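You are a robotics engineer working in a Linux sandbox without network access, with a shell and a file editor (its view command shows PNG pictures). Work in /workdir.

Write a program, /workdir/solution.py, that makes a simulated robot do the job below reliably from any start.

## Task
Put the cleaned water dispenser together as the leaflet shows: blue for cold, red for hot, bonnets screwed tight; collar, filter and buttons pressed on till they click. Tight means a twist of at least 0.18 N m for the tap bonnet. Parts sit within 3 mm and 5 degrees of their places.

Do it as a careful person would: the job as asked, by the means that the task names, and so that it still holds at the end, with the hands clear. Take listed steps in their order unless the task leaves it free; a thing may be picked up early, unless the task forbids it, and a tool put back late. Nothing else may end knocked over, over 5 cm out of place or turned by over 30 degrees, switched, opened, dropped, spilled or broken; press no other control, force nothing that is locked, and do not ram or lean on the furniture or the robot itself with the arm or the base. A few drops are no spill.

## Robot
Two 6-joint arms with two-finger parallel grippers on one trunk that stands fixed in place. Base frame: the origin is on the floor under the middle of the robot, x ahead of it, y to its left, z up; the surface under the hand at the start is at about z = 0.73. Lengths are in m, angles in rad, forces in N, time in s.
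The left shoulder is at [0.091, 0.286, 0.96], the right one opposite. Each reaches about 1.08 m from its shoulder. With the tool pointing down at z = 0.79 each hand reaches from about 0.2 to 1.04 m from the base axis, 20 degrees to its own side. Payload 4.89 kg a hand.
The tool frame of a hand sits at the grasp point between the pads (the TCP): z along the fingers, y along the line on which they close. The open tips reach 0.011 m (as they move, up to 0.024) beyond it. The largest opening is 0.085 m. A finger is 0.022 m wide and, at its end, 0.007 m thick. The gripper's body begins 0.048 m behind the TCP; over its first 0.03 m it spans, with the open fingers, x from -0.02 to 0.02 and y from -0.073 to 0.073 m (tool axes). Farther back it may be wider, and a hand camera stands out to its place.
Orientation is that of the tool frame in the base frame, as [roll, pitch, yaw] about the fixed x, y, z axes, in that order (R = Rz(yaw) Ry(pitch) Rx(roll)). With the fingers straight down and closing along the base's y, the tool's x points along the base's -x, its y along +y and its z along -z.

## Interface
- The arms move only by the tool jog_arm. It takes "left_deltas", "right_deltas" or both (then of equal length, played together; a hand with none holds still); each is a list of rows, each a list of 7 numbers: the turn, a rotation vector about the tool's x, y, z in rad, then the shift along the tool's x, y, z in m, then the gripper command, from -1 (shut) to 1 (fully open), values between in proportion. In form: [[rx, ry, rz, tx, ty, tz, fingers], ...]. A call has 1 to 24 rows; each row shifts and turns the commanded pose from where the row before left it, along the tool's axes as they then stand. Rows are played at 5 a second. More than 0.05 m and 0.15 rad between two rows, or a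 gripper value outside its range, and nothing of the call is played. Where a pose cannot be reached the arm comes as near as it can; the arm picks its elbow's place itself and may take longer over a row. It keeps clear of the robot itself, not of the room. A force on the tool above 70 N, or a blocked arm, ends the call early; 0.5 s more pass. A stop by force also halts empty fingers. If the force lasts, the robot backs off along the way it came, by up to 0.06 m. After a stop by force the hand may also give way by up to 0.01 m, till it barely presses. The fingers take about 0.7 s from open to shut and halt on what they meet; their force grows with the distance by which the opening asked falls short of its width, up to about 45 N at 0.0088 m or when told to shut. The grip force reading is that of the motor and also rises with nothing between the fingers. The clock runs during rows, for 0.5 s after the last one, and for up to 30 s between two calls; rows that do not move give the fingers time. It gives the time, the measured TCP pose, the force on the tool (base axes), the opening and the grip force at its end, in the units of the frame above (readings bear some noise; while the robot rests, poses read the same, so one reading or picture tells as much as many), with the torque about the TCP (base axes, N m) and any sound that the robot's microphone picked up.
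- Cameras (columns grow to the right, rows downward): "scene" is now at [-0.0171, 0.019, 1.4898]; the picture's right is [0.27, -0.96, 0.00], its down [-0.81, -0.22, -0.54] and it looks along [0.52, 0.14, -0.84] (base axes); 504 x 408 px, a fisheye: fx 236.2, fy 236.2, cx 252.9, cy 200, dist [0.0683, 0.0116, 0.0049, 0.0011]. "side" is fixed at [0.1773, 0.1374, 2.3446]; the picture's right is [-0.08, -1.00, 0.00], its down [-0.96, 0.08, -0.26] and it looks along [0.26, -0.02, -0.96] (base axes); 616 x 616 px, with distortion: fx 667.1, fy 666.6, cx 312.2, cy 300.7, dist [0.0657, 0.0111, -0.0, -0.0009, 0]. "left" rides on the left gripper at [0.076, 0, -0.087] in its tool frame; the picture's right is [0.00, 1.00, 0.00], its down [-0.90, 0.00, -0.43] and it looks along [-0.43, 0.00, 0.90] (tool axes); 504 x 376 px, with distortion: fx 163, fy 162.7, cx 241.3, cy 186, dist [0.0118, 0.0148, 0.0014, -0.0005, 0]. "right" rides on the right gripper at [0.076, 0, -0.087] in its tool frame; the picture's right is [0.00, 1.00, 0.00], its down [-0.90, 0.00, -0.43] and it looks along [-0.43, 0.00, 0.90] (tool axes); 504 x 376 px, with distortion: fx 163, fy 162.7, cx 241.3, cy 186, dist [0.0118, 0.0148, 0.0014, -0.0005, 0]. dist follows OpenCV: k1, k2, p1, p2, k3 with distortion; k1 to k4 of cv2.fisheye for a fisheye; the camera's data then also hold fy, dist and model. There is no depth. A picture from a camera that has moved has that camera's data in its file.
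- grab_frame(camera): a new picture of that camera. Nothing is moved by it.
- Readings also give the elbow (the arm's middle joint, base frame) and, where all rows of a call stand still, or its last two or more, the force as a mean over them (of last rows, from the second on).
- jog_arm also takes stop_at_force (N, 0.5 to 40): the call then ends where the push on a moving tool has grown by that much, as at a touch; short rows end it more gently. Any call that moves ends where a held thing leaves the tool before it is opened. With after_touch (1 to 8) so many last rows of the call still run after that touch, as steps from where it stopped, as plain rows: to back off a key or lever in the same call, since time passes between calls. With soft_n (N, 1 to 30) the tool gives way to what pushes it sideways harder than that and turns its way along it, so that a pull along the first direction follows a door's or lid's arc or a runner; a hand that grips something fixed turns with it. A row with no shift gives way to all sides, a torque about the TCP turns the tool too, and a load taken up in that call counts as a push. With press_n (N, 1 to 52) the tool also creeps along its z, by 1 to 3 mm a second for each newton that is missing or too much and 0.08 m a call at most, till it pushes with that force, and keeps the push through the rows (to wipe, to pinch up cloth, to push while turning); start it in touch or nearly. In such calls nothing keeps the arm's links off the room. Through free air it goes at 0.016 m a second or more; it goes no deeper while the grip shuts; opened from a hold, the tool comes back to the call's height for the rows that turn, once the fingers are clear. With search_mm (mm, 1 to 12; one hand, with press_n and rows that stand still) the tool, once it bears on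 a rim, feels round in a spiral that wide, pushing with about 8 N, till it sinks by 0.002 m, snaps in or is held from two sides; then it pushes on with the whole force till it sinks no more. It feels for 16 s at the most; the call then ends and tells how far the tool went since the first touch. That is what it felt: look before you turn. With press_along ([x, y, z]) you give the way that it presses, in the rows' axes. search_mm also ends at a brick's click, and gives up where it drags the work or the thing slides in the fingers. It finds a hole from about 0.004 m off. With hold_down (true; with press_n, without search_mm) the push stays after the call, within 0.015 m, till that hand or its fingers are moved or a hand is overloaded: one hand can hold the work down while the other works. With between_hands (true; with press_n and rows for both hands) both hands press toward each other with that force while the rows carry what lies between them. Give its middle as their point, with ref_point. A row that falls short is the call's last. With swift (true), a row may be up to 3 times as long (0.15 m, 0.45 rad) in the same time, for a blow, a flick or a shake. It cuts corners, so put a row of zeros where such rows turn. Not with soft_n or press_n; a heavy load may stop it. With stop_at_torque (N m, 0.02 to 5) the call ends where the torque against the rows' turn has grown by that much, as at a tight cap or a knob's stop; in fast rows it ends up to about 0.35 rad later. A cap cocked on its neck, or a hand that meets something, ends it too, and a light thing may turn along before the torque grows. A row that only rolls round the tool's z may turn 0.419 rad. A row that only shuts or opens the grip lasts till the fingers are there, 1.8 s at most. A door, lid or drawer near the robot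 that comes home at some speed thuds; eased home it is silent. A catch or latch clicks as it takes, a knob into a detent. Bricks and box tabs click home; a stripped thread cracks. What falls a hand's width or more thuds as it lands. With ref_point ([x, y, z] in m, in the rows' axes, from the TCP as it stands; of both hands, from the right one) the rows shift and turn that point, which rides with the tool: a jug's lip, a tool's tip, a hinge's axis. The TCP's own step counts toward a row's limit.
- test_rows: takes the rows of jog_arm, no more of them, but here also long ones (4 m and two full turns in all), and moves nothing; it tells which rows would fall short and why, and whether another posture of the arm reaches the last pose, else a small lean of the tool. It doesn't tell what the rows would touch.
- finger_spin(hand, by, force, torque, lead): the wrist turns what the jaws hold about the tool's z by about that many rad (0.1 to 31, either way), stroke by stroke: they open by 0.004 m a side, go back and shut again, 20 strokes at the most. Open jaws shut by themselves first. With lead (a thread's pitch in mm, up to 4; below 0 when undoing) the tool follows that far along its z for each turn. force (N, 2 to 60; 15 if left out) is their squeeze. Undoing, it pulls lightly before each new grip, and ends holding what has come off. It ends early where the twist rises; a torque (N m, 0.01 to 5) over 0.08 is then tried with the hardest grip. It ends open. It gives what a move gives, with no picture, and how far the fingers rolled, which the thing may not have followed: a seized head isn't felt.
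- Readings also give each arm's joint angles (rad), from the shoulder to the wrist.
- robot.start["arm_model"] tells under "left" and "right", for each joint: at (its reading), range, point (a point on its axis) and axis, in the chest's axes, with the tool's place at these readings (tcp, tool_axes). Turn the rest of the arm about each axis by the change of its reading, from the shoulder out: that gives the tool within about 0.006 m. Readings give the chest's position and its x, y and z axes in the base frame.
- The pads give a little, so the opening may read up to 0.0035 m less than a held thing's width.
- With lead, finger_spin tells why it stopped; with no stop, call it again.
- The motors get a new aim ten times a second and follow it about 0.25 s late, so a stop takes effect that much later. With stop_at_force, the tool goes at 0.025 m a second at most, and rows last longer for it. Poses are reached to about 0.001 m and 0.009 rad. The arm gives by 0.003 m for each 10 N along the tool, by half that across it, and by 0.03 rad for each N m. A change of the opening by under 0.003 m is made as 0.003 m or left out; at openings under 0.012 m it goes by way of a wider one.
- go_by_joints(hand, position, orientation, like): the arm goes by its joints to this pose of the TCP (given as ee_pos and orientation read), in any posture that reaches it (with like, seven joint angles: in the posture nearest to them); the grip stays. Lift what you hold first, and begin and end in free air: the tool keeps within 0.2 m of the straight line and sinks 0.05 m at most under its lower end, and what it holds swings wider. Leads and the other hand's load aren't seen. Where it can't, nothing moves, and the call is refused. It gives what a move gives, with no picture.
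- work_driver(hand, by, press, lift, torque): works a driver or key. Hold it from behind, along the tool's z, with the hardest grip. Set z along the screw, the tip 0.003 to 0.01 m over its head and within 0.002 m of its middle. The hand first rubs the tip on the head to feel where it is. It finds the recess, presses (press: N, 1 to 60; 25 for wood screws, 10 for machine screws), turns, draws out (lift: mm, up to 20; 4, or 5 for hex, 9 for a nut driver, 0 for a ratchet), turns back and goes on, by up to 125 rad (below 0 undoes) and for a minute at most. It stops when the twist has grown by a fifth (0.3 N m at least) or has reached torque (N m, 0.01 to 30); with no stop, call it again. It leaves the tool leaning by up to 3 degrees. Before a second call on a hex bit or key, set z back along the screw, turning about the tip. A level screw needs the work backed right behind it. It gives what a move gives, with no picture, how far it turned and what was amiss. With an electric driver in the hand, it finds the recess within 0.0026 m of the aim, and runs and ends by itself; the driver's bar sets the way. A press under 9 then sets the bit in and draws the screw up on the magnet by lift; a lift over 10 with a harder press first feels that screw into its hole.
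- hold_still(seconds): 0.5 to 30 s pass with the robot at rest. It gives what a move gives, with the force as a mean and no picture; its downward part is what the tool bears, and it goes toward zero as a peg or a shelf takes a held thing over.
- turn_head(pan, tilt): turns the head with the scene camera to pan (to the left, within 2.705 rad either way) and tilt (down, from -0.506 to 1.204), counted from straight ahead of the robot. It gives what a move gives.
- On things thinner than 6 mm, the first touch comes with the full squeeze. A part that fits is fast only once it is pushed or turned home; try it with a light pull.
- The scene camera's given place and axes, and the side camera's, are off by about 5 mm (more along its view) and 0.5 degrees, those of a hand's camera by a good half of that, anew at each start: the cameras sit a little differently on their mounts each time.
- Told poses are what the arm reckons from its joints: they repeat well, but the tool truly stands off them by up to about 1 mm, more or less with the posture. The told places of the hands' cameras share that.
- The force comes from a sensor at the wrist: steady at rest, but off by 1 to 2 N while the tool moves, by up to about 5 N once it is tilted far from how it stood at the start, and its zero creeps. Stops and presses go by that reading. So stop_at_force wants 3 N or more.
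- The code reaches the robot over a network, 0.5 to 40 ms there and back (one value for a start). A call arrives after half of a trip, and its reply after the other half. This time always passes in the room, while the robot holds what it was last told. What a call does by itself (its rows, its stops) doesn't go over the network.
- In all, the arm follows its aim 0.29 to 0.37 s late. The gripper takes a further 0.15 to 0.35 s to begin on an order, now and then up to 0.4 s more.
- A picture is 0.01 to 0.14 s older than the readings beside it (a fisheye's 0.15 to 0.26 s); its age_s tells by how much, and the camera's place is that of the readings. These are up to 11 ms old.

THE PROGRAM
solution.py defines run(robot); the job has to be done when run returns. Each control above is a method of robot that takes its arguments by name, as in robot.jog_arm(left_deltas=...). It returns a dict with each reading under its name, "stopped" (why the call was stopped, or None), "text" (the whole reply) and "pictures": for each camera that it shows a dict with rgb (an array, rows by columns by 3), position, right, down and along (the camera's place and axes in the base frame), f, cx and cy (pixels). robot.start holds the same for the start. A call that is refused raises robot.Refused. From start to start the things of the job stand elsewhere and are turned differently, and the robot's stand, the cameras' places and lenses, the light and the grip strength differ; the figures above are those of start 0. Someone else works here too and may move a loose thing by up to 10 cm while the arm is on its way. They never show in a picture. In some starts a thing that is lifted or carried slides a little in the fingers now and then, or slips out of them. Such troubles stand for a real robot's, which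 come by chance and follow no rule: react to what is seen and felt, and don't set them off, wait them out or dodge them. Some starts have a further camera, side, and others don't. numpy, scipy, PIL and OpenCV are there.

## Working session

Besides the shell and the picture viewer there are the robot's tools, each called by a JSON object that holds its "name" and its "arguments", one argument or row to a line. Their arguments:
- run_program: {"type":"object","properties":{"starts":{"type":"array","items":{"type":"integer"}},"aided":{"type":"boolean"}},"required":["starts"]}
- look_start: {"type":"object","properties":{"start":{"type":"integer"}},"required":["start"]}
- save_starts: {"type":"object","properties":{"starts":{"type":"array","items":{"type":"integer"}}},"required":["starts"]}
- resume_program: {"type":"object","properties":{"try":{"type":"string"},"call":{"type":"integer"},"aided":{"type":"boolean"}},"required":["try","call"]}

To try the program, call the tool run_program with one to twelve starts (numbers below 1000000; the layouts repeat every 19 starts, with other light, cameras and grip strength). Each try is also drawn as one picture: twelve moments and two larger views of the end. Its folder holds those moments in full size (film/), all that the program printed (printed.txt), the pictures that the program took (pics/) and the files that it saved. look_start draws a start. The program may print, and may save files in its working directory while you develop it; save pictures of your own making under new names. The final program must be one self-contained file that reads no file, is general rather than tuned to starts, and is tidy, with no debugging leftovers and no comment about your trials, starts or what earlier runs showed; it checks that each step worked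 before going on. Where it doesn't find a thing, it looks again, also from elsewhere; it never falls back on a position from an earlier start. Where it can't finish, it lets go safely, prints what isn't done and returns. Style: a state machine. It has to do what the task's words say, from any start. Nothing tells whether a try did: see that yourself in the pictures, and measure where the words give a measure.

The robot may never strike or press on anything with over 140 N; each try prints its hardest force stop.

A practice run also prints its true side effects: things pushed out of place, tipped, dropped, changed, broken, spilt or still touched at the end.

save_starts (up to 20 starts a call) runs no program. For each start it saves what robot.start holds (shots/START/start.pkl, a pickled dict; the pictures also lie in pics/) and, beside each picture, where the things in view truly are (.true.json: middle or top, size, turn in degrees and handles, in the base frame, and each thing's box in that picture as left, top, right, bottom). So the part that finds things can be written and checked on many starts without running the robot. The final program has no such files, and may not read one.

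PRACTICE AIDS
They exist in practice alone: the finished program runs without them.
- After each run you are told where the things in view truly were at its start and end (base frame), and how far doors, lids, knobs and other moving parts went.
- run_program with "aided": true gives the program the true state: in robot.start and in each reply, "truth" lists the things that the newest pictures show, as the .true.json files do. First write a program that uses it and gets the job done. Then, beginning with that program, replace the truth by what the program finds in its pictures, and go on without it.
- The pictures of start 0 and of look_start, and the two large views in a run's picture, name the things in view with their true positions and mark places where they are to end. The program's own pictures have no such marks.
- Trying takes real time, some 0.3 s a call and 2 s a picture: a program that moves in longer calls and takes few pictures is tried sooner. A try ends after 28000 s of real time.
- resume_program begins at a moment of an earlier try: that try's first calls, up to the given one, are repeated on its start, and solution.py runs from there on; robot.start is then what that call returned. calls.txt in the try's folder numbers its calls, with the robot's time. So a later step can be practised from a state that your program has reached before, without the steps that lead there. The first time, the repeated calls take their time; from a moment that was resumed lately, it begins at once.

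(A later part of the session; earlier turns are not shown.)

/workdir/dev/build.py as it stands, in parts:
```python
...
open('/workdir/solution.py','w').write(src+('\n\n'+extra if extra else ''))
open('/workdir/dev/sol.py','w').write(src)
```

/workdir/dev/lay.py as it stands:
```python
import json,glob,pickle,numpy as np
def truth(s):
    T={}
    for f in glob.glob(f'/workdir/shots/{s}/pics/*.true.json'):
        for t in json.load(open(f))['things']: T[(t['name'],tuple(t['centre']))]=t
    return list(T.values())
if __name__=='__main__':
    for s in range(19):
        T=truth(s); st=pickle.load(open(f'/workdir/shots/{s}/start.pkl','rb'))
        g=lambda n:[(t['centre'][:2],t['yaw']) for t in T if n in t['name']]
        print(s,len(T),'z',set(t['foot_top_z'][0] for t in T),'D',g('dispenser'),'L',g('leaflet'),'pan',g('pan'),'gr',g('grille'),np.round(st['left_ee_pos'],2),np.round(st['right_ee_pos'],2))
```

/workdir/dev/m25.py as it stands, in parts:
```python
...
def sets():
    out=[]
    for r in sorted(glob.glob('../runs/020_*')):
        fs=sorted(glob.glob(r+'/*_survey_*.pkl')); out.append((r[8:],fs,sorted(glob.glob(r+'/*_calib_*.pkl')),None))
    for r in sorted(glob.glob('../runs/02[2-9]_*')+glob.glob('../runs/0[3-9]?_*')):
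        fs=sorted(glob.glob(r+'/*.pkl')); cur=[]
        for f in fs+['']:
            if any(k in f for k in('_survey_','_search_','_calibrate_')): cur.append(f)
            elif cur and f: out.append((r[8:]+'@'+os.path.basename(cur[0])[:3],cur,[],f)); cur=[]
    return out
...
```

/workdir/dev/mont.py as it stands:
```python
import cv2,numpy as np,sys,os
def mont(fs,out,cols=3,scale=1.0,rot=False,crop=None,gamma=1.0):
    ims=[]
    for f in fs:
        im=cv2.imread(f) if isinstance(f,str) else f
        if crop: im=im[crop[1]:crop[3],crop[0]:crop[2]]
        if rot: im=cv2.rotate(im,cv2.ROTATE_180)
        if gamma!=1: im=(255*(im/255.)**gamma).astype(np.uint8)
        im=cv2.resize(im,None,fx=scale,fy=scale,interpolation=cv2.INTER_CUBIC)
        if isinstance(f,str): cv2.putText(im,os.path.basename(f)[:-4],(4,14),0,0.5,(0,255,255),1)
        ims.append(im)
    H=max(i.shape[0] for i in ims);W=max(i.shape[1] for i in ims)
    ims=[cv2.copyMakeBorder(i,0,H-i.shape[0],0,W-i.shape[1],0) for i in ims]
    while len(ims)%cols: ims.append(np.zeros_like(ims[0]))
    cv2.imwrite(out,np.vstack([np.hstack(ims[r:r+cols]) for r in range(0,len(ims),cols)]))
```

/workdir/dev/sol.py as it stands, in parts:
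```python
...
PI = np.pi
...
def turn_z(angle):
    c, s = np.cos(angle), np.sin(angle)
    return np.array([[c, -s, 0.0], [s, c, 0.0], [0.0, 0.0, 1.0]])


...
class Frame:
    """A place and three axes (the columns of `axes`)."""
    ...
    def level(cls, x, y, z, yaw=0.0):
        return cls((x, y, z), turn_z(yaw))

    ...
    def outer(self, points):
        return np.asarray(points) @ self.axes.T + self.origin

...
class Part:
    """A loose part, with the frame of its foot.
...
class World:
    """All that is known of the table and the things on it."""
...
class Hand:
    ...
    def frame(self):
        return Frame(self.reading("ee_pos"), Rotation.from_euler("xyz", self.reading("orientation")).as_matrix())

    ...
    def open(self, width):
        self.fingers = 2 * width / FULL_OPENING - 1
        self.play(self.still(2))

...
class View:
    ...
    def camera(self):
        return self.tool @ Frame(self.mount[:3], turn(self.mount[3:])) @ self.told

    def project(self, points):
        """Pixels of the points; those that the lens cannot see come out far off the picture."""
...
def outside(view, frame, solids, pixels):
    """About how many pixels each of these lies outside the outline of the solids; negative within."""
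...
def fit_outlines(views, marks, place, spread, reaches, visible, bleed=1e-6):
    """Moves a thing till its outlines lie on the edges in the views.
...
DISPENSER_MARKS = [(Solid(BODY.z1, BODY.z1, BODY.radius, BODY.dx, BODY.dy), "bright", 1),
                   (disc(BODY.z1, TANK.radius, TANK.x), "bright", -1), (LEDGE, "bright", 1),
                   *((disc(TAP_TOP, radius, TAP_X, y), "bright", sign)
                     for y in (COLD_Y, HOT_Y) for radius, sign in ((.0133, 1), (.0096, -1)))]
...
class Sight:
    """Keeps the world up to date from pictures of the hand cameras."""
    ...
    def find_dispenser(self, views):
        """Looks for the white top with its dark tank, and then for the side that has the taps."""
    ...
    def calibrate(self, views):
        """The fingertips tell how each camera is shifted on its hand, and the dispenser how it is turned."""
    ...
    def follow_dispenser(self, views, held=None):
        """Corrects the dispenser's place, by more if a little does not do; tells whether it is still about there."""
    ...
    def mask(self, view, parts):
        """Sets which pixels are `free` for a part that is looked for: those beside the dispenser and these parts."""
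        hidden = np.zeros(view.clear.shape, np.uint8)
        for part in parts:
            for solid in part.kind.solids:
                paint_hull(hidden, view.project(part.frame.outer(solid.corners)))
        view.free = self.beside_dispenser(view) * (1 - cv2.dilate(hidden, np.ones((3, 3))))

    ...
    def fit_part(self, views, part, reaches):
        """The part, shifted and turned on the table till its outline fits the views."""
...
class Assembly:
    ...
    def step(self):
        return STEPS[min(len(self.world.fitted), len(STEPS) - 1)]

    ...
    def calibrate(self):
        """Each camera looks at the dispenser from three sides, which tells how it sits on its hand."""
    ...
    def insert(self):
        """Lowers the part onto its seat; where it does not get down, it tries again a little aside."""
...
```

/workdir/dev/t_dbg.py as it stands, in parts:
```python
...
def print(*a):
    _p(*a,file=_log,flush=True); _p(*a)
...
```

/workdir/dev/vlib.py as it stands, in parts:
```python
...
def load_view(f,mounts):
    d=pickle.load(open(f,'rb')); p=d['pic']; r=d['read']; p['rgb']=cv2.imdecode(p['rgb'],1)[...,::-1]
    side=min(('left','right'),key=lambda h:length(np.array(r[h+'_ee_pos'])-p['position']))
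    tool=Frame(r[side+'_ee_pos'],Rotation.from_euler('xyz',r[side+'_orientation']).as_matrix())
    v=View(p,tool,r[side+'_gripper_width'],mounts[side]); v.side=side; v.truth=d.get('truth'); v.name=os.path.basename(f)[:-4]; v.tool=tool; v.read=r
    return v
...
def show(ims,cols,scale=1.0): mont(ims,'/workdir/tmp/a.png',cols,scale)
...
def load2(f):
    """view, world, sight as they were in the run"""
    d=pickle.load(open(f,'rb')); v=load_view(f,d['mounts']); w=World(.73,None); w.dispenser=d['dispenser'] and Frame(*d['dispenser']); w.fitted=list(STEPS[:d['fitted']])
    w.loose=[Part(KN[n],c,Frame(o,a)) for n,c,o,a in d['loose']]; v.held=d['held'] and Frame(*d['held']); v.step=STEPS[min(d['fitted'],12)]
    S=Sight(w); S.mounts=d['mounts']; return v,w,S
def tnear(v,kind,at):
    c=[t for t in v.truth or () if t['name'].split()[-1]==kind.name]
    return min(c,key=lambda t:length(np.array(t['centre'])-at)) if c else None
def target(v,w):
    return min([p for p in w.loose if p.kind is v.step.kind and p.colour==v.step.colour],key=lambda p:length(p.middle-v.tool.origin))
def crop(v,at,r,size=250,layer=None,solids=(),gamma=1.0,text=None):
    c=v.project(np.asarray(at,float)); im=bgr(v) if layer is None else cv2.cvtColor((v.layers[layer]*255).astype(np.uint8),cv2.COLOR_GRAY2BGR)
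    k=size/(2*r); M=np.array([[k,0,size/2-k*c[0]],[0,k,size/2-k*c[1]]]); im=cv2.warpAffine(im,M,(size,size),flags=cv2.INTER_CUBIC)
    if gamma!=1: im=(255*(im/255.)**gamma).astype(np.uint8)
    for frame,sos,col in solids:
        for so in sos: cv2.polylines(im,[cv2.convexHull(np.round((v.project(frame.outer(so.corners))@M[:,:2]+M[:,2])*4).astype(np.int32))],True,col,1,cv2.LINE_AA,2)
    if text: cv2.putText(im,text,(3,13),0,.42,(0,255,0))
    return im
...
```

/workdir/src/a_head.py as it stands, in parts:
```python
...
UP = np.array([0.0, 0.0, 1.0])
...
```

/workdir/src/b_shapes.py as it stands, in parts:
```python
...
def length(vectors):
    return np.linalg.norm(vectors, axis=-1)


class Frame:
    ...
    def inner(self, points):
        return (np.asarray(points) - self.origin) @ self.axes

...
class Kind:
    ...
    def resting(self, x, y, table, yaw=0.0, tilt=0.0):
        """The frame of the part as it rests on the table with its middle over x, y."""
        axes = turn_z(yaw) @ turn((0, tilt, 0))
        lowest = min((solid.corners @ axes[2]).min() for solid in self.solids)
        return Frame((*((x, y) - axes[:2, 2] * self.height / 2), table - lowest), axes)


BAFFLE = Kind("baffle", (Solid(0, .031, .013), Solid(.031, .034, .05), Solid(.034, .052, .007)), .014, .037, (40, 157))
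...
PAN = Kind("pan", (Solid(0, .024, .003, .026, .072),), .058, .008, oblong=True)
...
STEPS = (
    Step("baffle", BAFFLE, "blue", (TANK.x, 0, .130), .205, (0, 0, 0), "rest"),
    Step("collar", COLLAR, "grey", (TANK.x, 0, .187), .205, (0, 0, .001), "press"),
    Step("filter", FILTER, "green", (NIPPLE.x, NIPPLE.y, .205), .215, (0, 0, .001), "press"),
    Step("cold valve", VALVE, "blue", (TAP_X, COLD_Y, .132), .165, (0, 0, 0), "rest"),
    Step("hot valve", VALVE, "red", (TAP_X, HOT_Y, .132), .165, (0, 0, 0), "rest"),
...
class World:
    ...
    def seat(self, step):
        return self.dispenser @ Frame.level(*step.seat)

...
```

```bash
cd /workdir; ls runs/025_start134 | grep -E '^0(3[3-9]|4[0-2])'; ls runs/025_start114 | grep -E 'check_pan' | head -3
cat > /tmp/t3.py <<'E'
import sys; sys.path.insert(0,'/workdir/dev')
from vlib import *
ims=[]
for f in sorted(glob.glob('/workdir/runs/025_start134/*_baffle.pkl'))[-4:]:
    v,w,S=load2(f); s=w.seat(STEPS[0]); ims.append(crop(v,s.origin+.05*UP,110,400,solids=[(s,BAFFLE.solids,(0,255,0))],text=v.name))
for f in sorted(glob.glob('/workdir/runs/025_start114/*check_pan.pkl'))[:2]:
    v,w,S=load2(f); s=w.seat(STEPS[11]); ims.append(crop(v,s.origin+.02*UP,110,400,solids=[(s,PAN.solids,(0,255,0)),(w.dispenser,[m[0] for m in DISPENSER_MARKS],(0,0,255))],text=v.name)); print(w.dispenser.inner(v.camera.origin))
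show(ims,3)
E
python /tmp/t3.py
```

```text
033_survey_baffle.pkl
034_inspect_baffle.pkl
035_grasp_baffle.pkl
036_held_baffle.pkl
037_align_baffle.pkl
038_aligned_baffle.pkl
039_done_baffle.pkl
040_check_baffle.pkl
041_inspect_collar.pkl
042_grasp_collar.pkl
116_check_pan.pkl
117_check_pan.pkl
119_check_pan.pkl
[0.27 0.   0.23]
[0.27 0.01 0.23]
```

View /workdir/tmp/a.png

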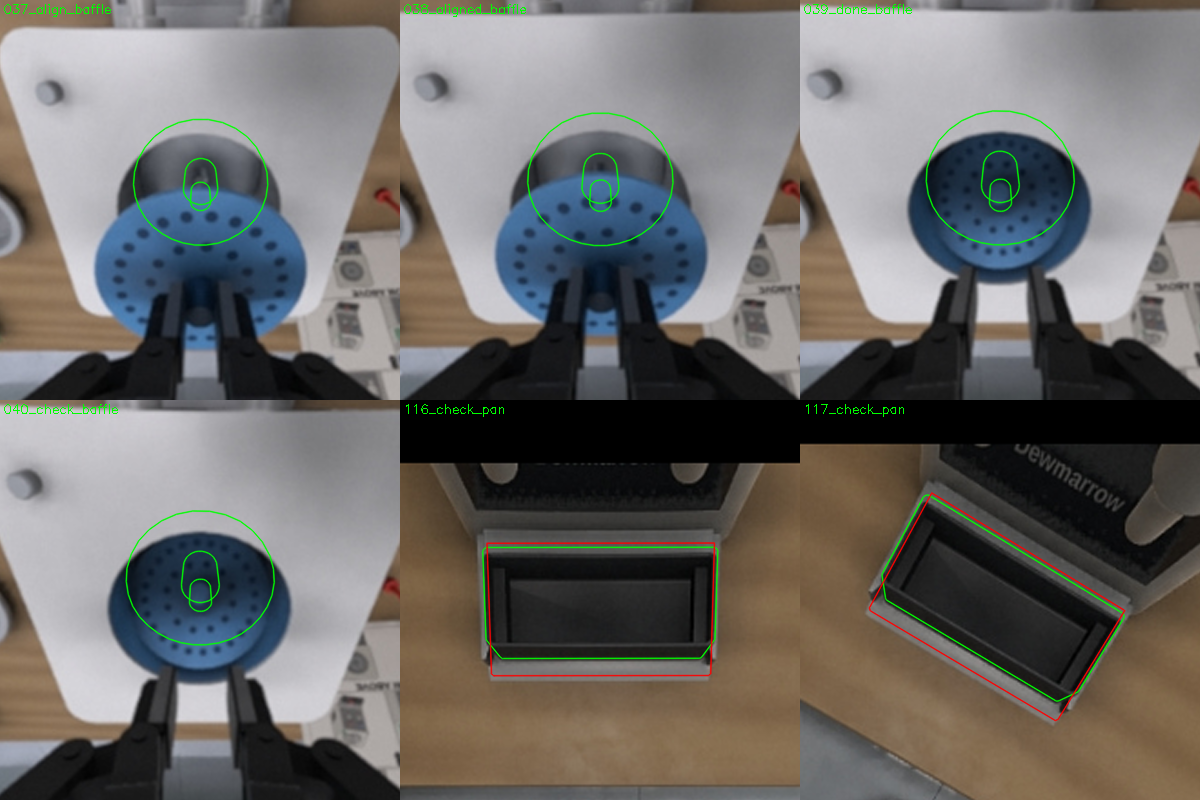

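```bash
cd /workdir; cat > dev/st.py <<'E'
import sys,re,glob,numpy as np,collections
np.set_printoptions(precision=1,suppress=True,linewidth=170)
H=collections.defaultdict(list);A=collections.defaultdict(list);Dn=collections.defaultdict(list)
num=lambda s:[float(x) for x in s.split()]
for f in sorted(glob.glob(f'/workdir/logs/{sys.argv[1]}_*.txt')):
    lab=None; first=False
    for l in open(f):
        m=re.match(r'(\w[\w ]+?) t \d+ cpu \d+ (\w+) cost \S+ lean (\S+) (\S+)',l)
        if m: lab=m[1].split()[-1]; lean=float(m[3]); side=m[2]; first=True
        m=re.match(r'\s+held .*?\[(.*?)\]',l)
        if m: H[lab].append([*num(m[1]),lean])
        m=re.match(r'\s+aligned .*?\[(.*?)\].*\[(.*?)\]',l)
        if m: A[lab].append([*num(m[1]),*num(m[2])])
        m=re.match(r'\s+down (\S+)',l)
        if m and first: Dn[lab].append(float(m[1])); first=False
for k in A:
    h=np.array(H[k]);a=np.array(A[k]); h=h[np.abs(h[:,:3]).max(1)<8]; a=a[np.abs(a).max(1)<9]
    print(k,len(h),'held mean',h.mean(0)[:3],'sd',h.std(0)[:3],'| off seat mean',a.mean(0)[3:],'sd',a.std(0)[3:],'| first stop',np.sort(np.round(Dn[k]).astype(int)))
E
python dev/st.py 025; grep -h SEARCHED logs/025_* | grep -E '^SEARCHED t 1?[0-9][0-9] ' | sed 's/\[.pan.*\] {/ {/; s/\[.[a-z][a-z][a-z] .*\] {/{/; s/array//g' | cut -c1-190; for s in 114 118 122 123 127 134 135 136 140 143 147 148; do grep -A14 -m1 '^baffle t' logs/025_start$s.txt | grep -E 'down|search|DONE|aside' | cut -c1-40 | tr '\n' ' '; echo; done
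```

```text
baffle 16 held mean [-1.1  0.1 -0.1] sd [0.8 0.3 0.3] | off seat mean [-1.5 -0.2] sd [0.8 0.6] | first stop [ 0  0  0  0  0  0  0  1 11 44 45 46]
collar 14 held mean [-1.1  0.1  0. ] sd [0.6 0.4 0. ] | off seat mean [-1.5 -0.1] sd [0.8 0.3] | first stop [0 1 4 5 5 5 5 5 6 6 7 8]
filter 24 held mean [0.2 0.1 0.3] sd [1.2 0.5 0.9] | off seat mean [-0.7 -0.2] sd [1.1 0.4] | first stop [0 0 0 1 7 7 7 7 8 8 8 9]
valve 39 held mean [0.6 0.1 0. ] sd [0.7 0.3 0.7] | off seat mean [0.2 0.1] sd [1. 1.] | first stop [ 0  0  0  0  0  0  0  0  0  0  0  0  0  0  0  0  1 29 29 29 29 29 31 33]
spring 34 held mean [ 1.  -0.1 -0.2] sd [1.  0.8 0.9] | off seat mean [ 0.2 -0.1] sd [1.  0.9] | first stop [-1 -1 -1 -1 -1 -1 -1 -1 -1  0  0  0  0  1  1  1  1  1  1  1  1 35 35]
bonnet 58 held mean [-0.6  0.2  0.2] sd [1.1 0.4 0.6] | off seat mean [-0.6  0.2] sd [1.1 1.1] | first stop [ 0  0  0  0  0  5  5  5  5  5  5  6  6  6  6  6  6 11 16]
button 27 held mean [-0.2  0.1  0.1] sd [0.7 0.5 0.3] | off seat mean [-1.1  0.4] sd [1.1 0.7] | first stop [0 0 6 6 6 6 7 7 7 7 7 8 8 8 8 8]
pan 14 held mean [-1.  0.  1.] sd [1.3 0.4 1.1] | off seat mean [-0.4  0.2] sd [0.8 2.3] | first stop [ 0  0  1  1  1  1  1  1 10]
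grille 13 held mean [0.2 0.  0.3] sd [1.  0.6 0.9] | off seat mean [-0.5  0.4] sd [0.9 1.3] | first stop [0 0 0 0 1 1 8 8]
SEARCHED t 106 views 18 parts 13 D err [-0.7  0.   0. ] {'left': ([-0.6, -0. ,  0.9, -2.3, -4.5, -0.4]), 'right': ([-2.5, -1.6, -1.7,  1.3, -3.5, -2.9])}
SEARCHED t 115 views 18 parts 13 D err [-1.1  2.5  0. ] {'left': ([ 1.7, -0.6, -4. , -9.4, -1. , -4.1]), 'right': ([ 1.1,  1.9, -2.6, -7.5, -7. , -8.2])}
SEARCHED t 151 views 22 parts 13 D err [-0.3  0.6  0. ] {'left': ([-1.2,  2.6,  0.5, -4.1, -4.9, -2.3]), 'right': ([-3.8, -0.7, -4.5, -2.8,  2. , -0.8])}
SEARCHED t 110 views 18 parts 13 D err [ 0.4 -0.3  0. ] {'left': ([-3.7, -1.2,  1.1, -0.5, -3.7, -0.5]), 'right': ([ 0.6, -1.6, -2.2, -0.6, -4.7,  5.4])}
SEARCHED t 116 views 18 parts 13 D err [ 0.6 -0.7  0. ]  {'left': ([ 1.7,  1.4, -5.6, -5.8, -0.6, -1. ]), 'right': ([-2.5, -1.1,  0.2,  5.4, -2.7, -0.7])}
SEARCHED t 110 views 18 parts 13 D err [-0.5 -0.3  0. ]  {'left': ([ 3.8, -0.6, -1.9,  0.2, -1.5,  2.4]), 'right': ([ 1.1,  0.5, -7.2, -3.6, -1.6, -3.1])}
SEARCHED t 109 views 18 parts 13 D err [-1.2  0.1  0. ] {'left': ([ 0.6,  1. ,  2.8, -1. , -0.1, -0.8]), 'right': ([ 1.4, -0.9, -3.9, -0.3, -3.5,  2.1])}
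SEARCHED t 116 views 18 parts 13 D err [-1.  -1.2  0. ] {'left': ([-4.9, -0.1,  4.5, -2.4, -7.8,  0.3]), 'right': ([-2. ,  2.4, -2.4,  4.4,  2.9, -0.8])}
SEARCHED t 106 views 18 parts 13 D err [-0.1  0.7  0. ] {'left': ([ 1.6,  1.2, -0.2,  0.3, -0.6, -0.5]), 'right': ([-6.1, -0.2,  0.8, -2.4, -1.1,  4.6])}
SEARCHED t 107 views 18 parts 13 D err [-0.3  0.6  0. ]  {'left': ([-1.3,  1.6, -0. ,  1.3, -0.4, -2.9]), 'right': ([-0.9,  3.3, -4.6,  1.8, -4.4, -1.6])}
SEARCHED t 106 views 18 parts 13 D err [-0.5 -0.6  0. ] {'left': ([-1.8, -1.5, -6.7, -3.3, -5. , -0.5]), 'right': ([ 0.2, -0. , -3. , -2.1,  0. , -0.9])}
SEARCHED t 109 views 18 parts 13 D err [-0.2 -0.1  0. ] {'left': ([ 2.5, -2.3, -4.1,  5. , -6.8,  0.5]), 'right': ([ 1.1,  1. ,  0.9, -8.2, -5. ,  1.4])}
   down 45.1 [-0.6  0.1 -0.3]    search stopped in row 5 (left hand):     down 0.7 [-0.3  0.2  0. ]    DONE [-1.  1.  0.] tilt 0 [] 
   down 0.6 [-1.   2.6  1.2]    DONE [ 0. -1.  0.] tilt 0 [] 

   down 0.0 [-0.4  0.3  1.4]    DONE [-1.  1.  0.] tilt 0 [] 
   down -0.3 [ 1.  -0.5  0.7]    DONE [-0. -1.  0.] tilt 0 [] 

   down 0.3 [ 0.  -0.3  0. ]    DONE [-1.  0.  0.] tilt 0 [] 
   down 44.0 [0.  0.4 0.5]    search stopped in row 5 (right hand):    down -0.2 [-0.6  0.3  1.1]    DONE [-0.  0.  0.] tilt 0 [] 
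   down 10.6 [-0.1  1.  -0.4]    search None    down -0.5 [-3.1 -0.6 11.3]    DONE [-1.  0.  0.] tilt 0 [] 
   down -0.1 [-0.7  0.5  0.7]    DONE [-1.  0.  0.] tilt 0 [] 

   down 0.2 [ 0.5 -0.7  0.5]    DONE [-1. -1.  0.] tilt 0 [] 
```

```bash
cd /workdir; cat > dev/bias.py <<'E'
from vlib import *
import collections
R=collections.defaultdict(list)
for d in sorted(glob.glob('/workdir/runs/025_*')):
    for f in sorted(glob.glob(d+'/*_grasp_*.pkl')+glob.glob(d+'/*_inspect_*.pkl')):
        v,w,S=load2(f)
        if v.step.kind.oblong: continue
        p=target(v,w); t=tnear(v,p.kind,p.middle)
        if not t or t['tilt'] or p.frame.tilt>.1 or length(p.middle-t['centre'])>.01 or v.tool.axes[2,2]>-.97: continue
        S.mask(v,[q for q in w.loose if q is not p]); q=S.fit_part([v],p,(8,4,2,2))
        # residuals by direction, free scale
        R[p.kind.name,f.split('_')[-2]].append([*((q.middle-t['centre'])@v.tool.axes*1e3)[:2],q.share,int(d[-3:])*2+(v.side=='left')])
allv=np.vstack([np.array(a) for k,a in R.items() if k[1]=='grasp']); off={h:np.median(allv[allv[:,3]==h,:2],0) for h in np.unique(allv[:,3])}
for k,a in sorted(R.items()):
    a=np.array(a); b=a[:,:2]-[off.get(h,(0,0)) for h in a[:,3]]; print(k,len(a),a[:,:3].mean(0),a[:,:2].std(0),'| minus hand offset',b.mean(0),b.std(0))
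print(np.array(list(off.values())).T)
E
cd dev; python bias.py
cat > /tmp/t4.py <<'E'
import sys; sys.path.insert(0,'/workdir/dev')
from vlib import *
ims=[]
for k,r in (('baffle',75),('collar',90),('bonnet',36),('button',28),('spring',28),('valve',50)):
  for s in (134,135):
    f=sorted(glob.glob(f'/workdir/runs/025_start{s}/*_grasp_{k}.pkl'))[0]
    v,w,S=load2(f); p=target(v,w); t=tnear(v,p.kind,p.middle); fr=p.kind.resting(*t['centre'][:2],.73)
    ims.append(crop(v,t['centre'],r,300,solids=[(fr,p.kind.solids,(0,255,0))],text=v.name,gamma=.7))
show(ims,4)
E
python /tmp/t4.py
```

```text
('baffle', 'grasp') 15 [0.99 0.08 1.  ] [0.46 0.41] | minus hand offset [1.02 0.13] [0.72 0.4 ]
('baffle', 'inspect') 15 [0.82 0.03 1.  ] [0.42 0.46] | minus hand offset [0.85 0.08] [0.67 0.41]
('bonnet', 'grasp') 47 [ 0.98 -0.12  0.9 ] [0.69 0.7 ] | minus hand offset [0.18 0.05] [0.55 0.64]
('bonnet', 'inspect') 47 [ 0.95 -0.22  0.98] [0.69 0.72] | minus hand offset [ 0.15 -0.05] [0.52 0.64]
('button', 'grasp') 18 [ 0.51 -0.04  0.97] [0.58 0.56] | minus hand offset [ 0.27 -0.03] [0.64 0.52]
('button', 'inspect') 18 [ 0.04 -0.11  0.96] [0.59 0.58] | minus hand offset [-0.2 -0.1] [0.65 0.52]
('collar', 'grasp') 14 [ 1.13 -0.01  0.96] [0.61 0.56] | minus hand offset [0.43 0.06] [0.66 0.37]
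('collar', 'inspect') 14 [1.12 0.   0.99] [0.53 0.58] | minus hand offset [0.43 0.07] [0.68 0.37]
('filter', 'grasp') 12 [ 0.45 -0.02  1.  ] [0.62 0.66] | minus hand offset [0.31 0.02] [0.6  0.44]
('filter', 'inspect') 12 [ 0.03 -0.1   0.99] [0.63 0.68] | minus hand offset [-0.12 -0.06] [0.65 0.48]
('spring', 'grasp') 22 [-1.1  -0.21  0.85] [1.07 0.7 ] | minus hand offset [-1.05 -0.13] [0.91 0.6 ]
('spring', 'inspect') 23 [-0.81 -0.04  0.89] [1.11 0.83] | minus hand offset [-0.84  0.  ] [0.9  0.65]
('valve', 'grasp') 25 [-0.73 -0.25  0.86] [0.62 0.51] | minus hand offset [-0.75 -0.21] [0.53 0.47]
('valve', 'inspect') 25 [-0.56 -0.33  0.94] [0.57 0.48] | minus hand offset [-0.58 -0.3 ] [0.62 0.46]
[[ 0.24 -0.81  0.7   1.96  0.46  0.63  1.33 -0.43 -0.27  1.18  1.15 -0.33 -0.04 -0.05 -0.41  0.84  0.03  0.72 -0.28 -0.05 -0.23  0.06  1.14 -0.5 ]
 [ 0.37 -0.65  0.09  0.62  0.05  0.01  0.14  0.07 -0.33 -0.11  0.16 -0.09 -0.17 -0.14 -0.24 -0.6  -0.69 -0.12 -0.11 -0.13  0.46  0.19 -0.26  0.42]]
```

View /workdir/tmp/a.png

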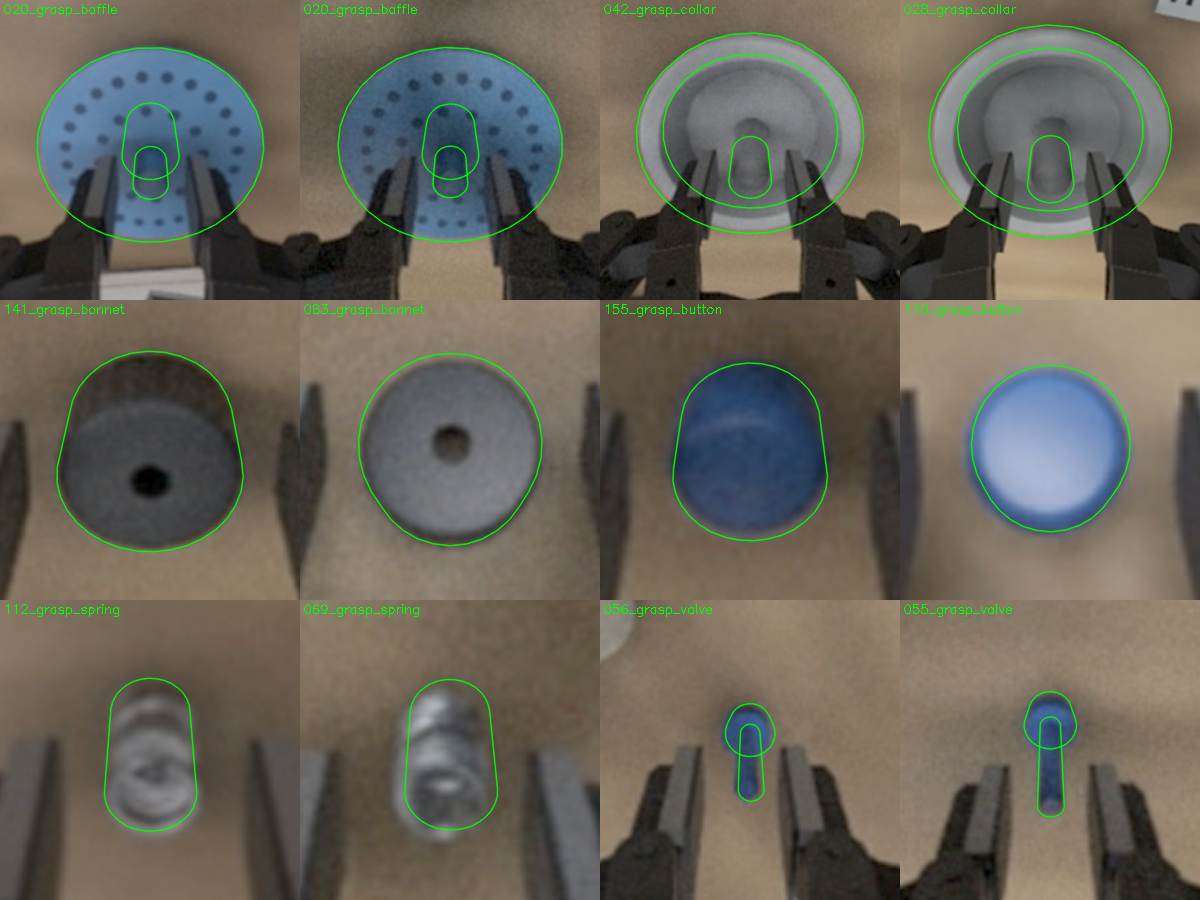

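```bash
cd /workdir; cat > dev/acc.py <<'E'
"""replay calibration + grasp and align fits: python acc.py RUN 'old=>new' ..."""
import sys,types,collections
src=open('/workdir/dev/sol.py').read()
for e in sys.argv[2:]:
    a,b=e.split('=>'); assert a in src,a; src=src.replace(a,b)
m=types.ModuleType('sol'); sys.modules['sol']=m; exec(src,m.__dict__)
from vlib import *
def dtruth(v):
    for t in v.truth or ():
        if 'dispenser' in t['name']:
            a=np.radians(t['yaw'])-PI/2; c=t['centre']; return Frame.level(c[0]-.045*np.cos(a),c[1]-.045*np.sin(a),0.73,a)
R=collections.defaultdict(list); M=[]; DE=[]
for d in sorted(glob.glob(f'/workdir/runs/{sys.argv[1]}_*')):
    fs=sorted(glob.glob(d+'/*.pkl')); w=World(.73,None); S=Sight(w)
    first=list(itertools.takewhile(lambda f:'_survey_' in f or '_calibrate_' in f,fs)); V=[load_view(f,S.mounts) for f in first]
    V0=[v for v in V if 'survey' in v.name]; S.find_dispenser(V0); S.calibrate(V0); S.calibrate(V); mounts=S.mounts; M+=list(mounts.values())
    D=next(filter(None,map(dtruth,V))); DE.append(D.inner(w.dispenser.origin)[:2]*1e3)
    n=collections.Counter()
    for f in fs:
        if not('_grasp_' in f or '_align_' in f): continue
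        v,w,S=load2(f); v.mount=mounts[v.side]; k=v.step.kind
        if '_align_' in f:
            if k.oblong or len(w.fitted)>7 or not dtruth(v): continue
            h=Part(k,v.step.colour,v.tool@v.held); S.follow_dispenser([v],h); S.follow_dispenser([v],h)
            R['seat '+k.name].append(((w.seat(v.step).origin-dtruth(v).outer(v.step.seat))@v.tool.axes*1e3)[:2]); continue
        p=target(v,w); t=tnear(v,p.kind,p.middle); n[k.name]+=1
        if not t or t['tilt'] or p.frame.tilt>.1 or length(p.middle-t['centre'])>.01 or n[k.name]>3: continue
        S.mask(v,[q for q in w.loose if q is not p]); q=S.fit_part([v],p,(8,4,2,2)); e=q.middle-t['centre']
        R[k.name].append(np.array([e@turn_z(v.tool.yaw)[:,0]*-1,e@v.tool.axes[:,1]])*1e3)
print(sys.argv[2:]); print('mount',np.mean(M,0)*1e3,np.std(M,0)*1e3,'D',np.mean(DE,0),np.std(DE,0))
print(' | '.join(f'{k} {np.mean(a,0)[0]:.1f}±{np.std(a,0)[0]:.1f},{np.std(a,0)[1]:.1f}' for k,a in sorted(R.items())))
E
cd dev; time (python acc.py 025 & python acc.py 025 '(part.colour == "dark") & =>' '-.0015, side=>-.0005, side'; wait)
```

```text
[]
mount [-0.57  0.19 -1.79 -1.53 -2.74 -0.65] [2.43 1.47 2.92 3.77 2.71 2.71] D [-0.41  0.11] [0.53 0.9 ]
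baffle 1.0±0.5,0.4 | bonnet 0.9±1.2,1.0 | button 0.6±0.5,0.8 | collar 1.1±0.6,0.6 | filter 0.0±1.2,0.7 | grille -0.1±1.0,0.8 | pan 1.3±1.7,2.1 | seat baffle -0.3±0.7,0.8 | seat bonnet -0.4±0.6,0.7 | seat collar -0.1±0.3,0.9 | seat filter -0.4±0.9,0.7 | seat spring -0.4±0.6,1.1 | seat valve -0.2±0.6,1.1 | spring -1.0±1.1,1.0 | valve -0.6±0.8,0.8
['(part.colour == "dark") & =>', '-.0015, side=>-.0005, side']
mount [ 0.47  0.18 -1.78 -2.03 -4.9  -0.48] [2.47 1.48 2.92 3.81 2.73 2.64] D [-0.06 -0.12] [0.67 0.82]
baffle 1.9±0.5,0.4 | bonnet 2.0±1.5,1.0 | button 2.1±0.7,0.8 | collar 2.0±0.7,0.6 | filter 1.5±1.1,0.7 | grille 0.3±1.5,0.8 | pan 3.1±1.9,2.6 | seat baffle 0.4±0.8,0.8 | seat bonnet 0.5±0.7,0.7 | seat collar 0.7±0.4,0.9 | seat filter 0.2±1.0,0.6 | seat spring 0.2±0.6,1.1 | seat valve 0.3±0.6,1.1 | spring -0.4±1.5,0.8 | valve 1.7±1.1,0.8
real	0m48.542s
user	1m34.227s
sys	0m0.795s
```

```bash
cd /workdir; cat > /tmp/t5.py <<'E'
import sys; sys.path.insert(0,'/workdir/dev')
from vlib import *
import collections
def dtruth(v):
    for t in v.truth or ():
        if 'dispenser' in t['name']:
            a=np.radians(t['yaw'])-PI/2; c=t['centre']; return Frame.level(c[0]-.045*np.cos(a),c[1]-.045*np.sin(a),0.73,a)
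R=collections.defaultdict(list)
names=['top','tank','ledge','c_out','c_in','h_out','h_in']
for d in sorted(glob.glob('/workdir/runs/025_*')):
    for f in sorted(glob.glob(d+'/*_align_*.pkl')+glob.glob(d+'/*_calibrate_*.pkl')):
        v,w,S=load2(f); D=dtruth(v)
        if not D or len(w.fitted)>4: continue
        al='align' in f
        h=al and Part(v.step.kind,v.step.colour,v.tool@v.held)
        def in_sight(view,frame,points,solid):
            seen=S.in_sight(view,frame,points,solid)
            return seen if not h else seen&(outside(view,h.frame,h.kind.solids,view.project(frame.outer(points)))>4)
        for n,mk in zip(names,DISPENSER_MARKS):
            c=np.array([mk[0].x,mk[0].y,mk[0].z1]); X={}
            def place(x): X['x']=x; return D@Frame.level(x[0],x[1],0,x[2])
            fr,e,sh=fit_outlines([v],[mk],place,np.array([.003,.003,.01 if n in('top','ledge') else 1e-6]),(4,2,1.5),in_sight,bleed=.5)
            if e>(60 if n in('top','tank','ledge') else 10) and sh>.7:
                err=(fr.outer(c)-D.outer(c))*1e3; R[(v.step.kind.name if al else 'cal'),n].append([*(err@D.axes)[:2],(err@v.tool.axes)[0],X['x'][-1]])
for k,a in sorted(R.items()):
    if len(a)>4: print(k,len(a),'Dx Dy toolx bleed',np.mean(a,0),np.std(a,0))
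E
python /tmp/t5.py; grep -h DONE logs/025_* | grep -v None | sed 's/.*DONE \[//; s/\].*//' | awk '{if($1<4&&$1>-4){x+=$1;y+=$2;n++}}END{print x/n,y/n,n}'
```

```text
('baffle', 'c_in') 11 Dx Dy toolx bleed [-0.44 -0.39 -0.32  0.05] [0.69 0.68 0.7  0.08]
('baffle', 'c_out') 11 Dx Dy toolx bleed [-0.34 -0.38 -0.22  0.16] [0.68 0.69 0.68 0.05]
('baffle', 'h_in') 11 Dx Dy toolx bleed [-0.46 -0.38 -0.35  0.03] [0.68 0.62 0.69 0.09]
('baffle', 'h_out') 12 Dx Dy toolx bleed [-0.42 -0.34 -0.32  0.16] [0.66 0.62 0.69 0.05]
('baffle', 'top') 12 Dx Dy toolx bleed [-0.55 -0.34 -0.43  0.06] [0.71 0.78 0.7  0.15]
('cal', 'c_in') 71 Dx Dy toolx bleed [-0.15 -0.15 -0.05 -0.15] [1.07 1.08 1.04 0.1 ]
('cal', 'c_out') 72 Dx Dy toolx bleed [-0.1  -0.1  -0.02  0.21] [1.09 1.11 1.06 0.07]
('cal', 'h_in') 72 Dx Dy toolx bleed [-0.1  -0.22 -0.02 -0.15] [1.11 1.08 1.04 0.1 ]
('cal', 'h_out') 72 Dx Dy toolx bleed [-0.05 -0.25 -0.01  0.21] [1.12 1.08 1.06 0.06]
('cal', 'tank') 55 Dx Dy toolx bleed [-0.1  -0.14 -0.06  0.04] [1.22 1.21 1.13 0.08]
('cal', 'top') 72 Dx Dy toolx bleed [-0.16 -0.14 -0.08 -0.  ] [1.11 1.12 1.04 0.11]
('collar', 'c_in') 12 Dx Dy toolx bleed [-0.14 -0.1  -0.03  0.1 ] [0.53 0.83 0.31 0.07]
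('collar', 'c_out') 12 Dx Dy toolx bleed [-0.04 -0.05  0.08  0.17] [0.54 0.84 0.31 0.04]
('collar', 'h_in') 12 Dx Dy toolx bleed [-0.11 -0.05  0.02  0.08] [0.6  0.81 0.38 0.05]
('collar', 'h_out') 12 Dx Dy toolx bleed [-0.02 -0.06  0.1   0.16] [0.6  0.8  0.38 0.04]
('collar', 'top') 12 Dx Dy toolx bleed [-0.29  0.12 -0.16  0.03] [0.57 0.7  0.36 0.2 ]
('filter', 'c_in') 12 Dx Dy toolx bleed [-0.49  0.   -0.52 -0.06] [0.68 1.22 0.83 0.1 ]
('filter', 'c_out') 12 Dx Dy toolx bleed [-0.37  0.   -0.42  0.18] [0.69 1.23 0.84 0.06]
('filter', 'h_in') 12 Dx Dy toolx bleed [-0.45  0.22 -0.46  0.06] [0.74 1.04 0.86 0.13]
('filter', 'h_out') 11 Dx Dy toolx bleed [-0.36  0.11 -0.4   0.05] [0.73 1.14 0.87 0.08]
('filter', 'top') 12 Dx Dy toolx bleed [-0.13  0.21 -0.12  0.1 ] [1.08 1.17 1.23 0.21]
('valve', 'c_in') 12 Dx Dy toolx bleed [-0.45 -0.02 -0.37 -0.06] [0.73 0.45 0.6  0.09]
('valve', 'c_out') 16 Dx Dy toolx bleed [-0.14  0.15 -0.13  0.16] [0.71 0.45 0.57 0.07]
('valve', 'h_in') 11 Dx Dy toolx bleed [-0.38  0.36 -0.29 -0.11] [0.64 0.66 0.46 0.08]
('valve', 'h_out') 19 Dx Dy toolx bleed [-0.17  0.33 -0.14  0.17] [0.66 0.52 0.51 0.07]
-0.130137 0.0842466 146
```

```bash
cd /workdir/dev; (python acc.py 025 '-.0015, side=>-.0022, side' '+ .0033)=>+ .0039)' 'view.opening / 2 + .001)=>view.opening / 2 + .002)' & python acc.py 025 '-.0015, side=>-.0022, side' '+ .0033)=>+ .0045)' 'view.opening / 2 + .001)=>view.opening / 2 + .002)' '(part.colour == "dark") & =>(part.kind in (BONNET, PAN, VALVE)) & '; wait)
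```

```text
['-.0015, side=>-.0022, side', '+ .0033)=>+ .0039)', 'view.opening / 2 + .001)=>view.opening / 2 + .002)']
mount [-0.08  0.19 -3.26 -1.88 -2.72 -0.22] [2.49 1.49 2.96 4.11 2.44 2.58] D [-0.11 -0.08] [0.66 0.68]
baffle 0.7±0.3,0.4 | bonnet 0.3±1.4,1.0 | button 0.1±0.6,0.8 | collar 1.0±0.7,0.5 | filter -0.5±1.0,0.7 | grille -0.4±0.9,0.9 | pan 1.1±1.3,1.1 | seat baffle 0.4±0.8,0.7 | seat bonnet -0.4±0.6,0.9 | seat collar 0.7±0.4,1.0 | seat filter -0.2±0.9,0.6 | seat spring -0.5±0.6,1.1 | seat valve -0.3±0.6,1.2 | spring -1.6±1.1,0.9 | valve -0.8±0.9,0.8
['-.0015, side=>-.0022, side', '+ .0033)=>+ .0045)', 'view.opening / 2 + .001)=>view.opening / 2 + .002)', '(part.colour == "dark") & =>(part.kind in (BONNET, PAN, VALVE)) & ']
mount [ 1.08  0.2  -4.71 -1.49 -5.28 -0.61] [2.51 1.52 3.01 5.42 2.43 2.9 ] D [0.19 0.18] [0.68 0.63]
baffle 0.9±0.6,0.4 | bonnet 0.2±1.4,1.0 | button 0.2±0.6,0.8 | collar 1.3±0.7,0.6 | filter -0.3±0.9,0.7 | grille -0.1±1.2,1.0 | pan 2.2±1.4,1.0 | seat baffle 1.4±0.8,1.0 | seat bonnet -0.2±0.6,0.9 | seat collar 1.8±0.4,1.2 | seat filter 0.3±0.9,1.0 | seat spring -0.2±0.6,1.1 | seat valve -0.1±0.6,1.5 | spring -1.5±1.1,0.9 | valve 0.2±1.0,0.9
```

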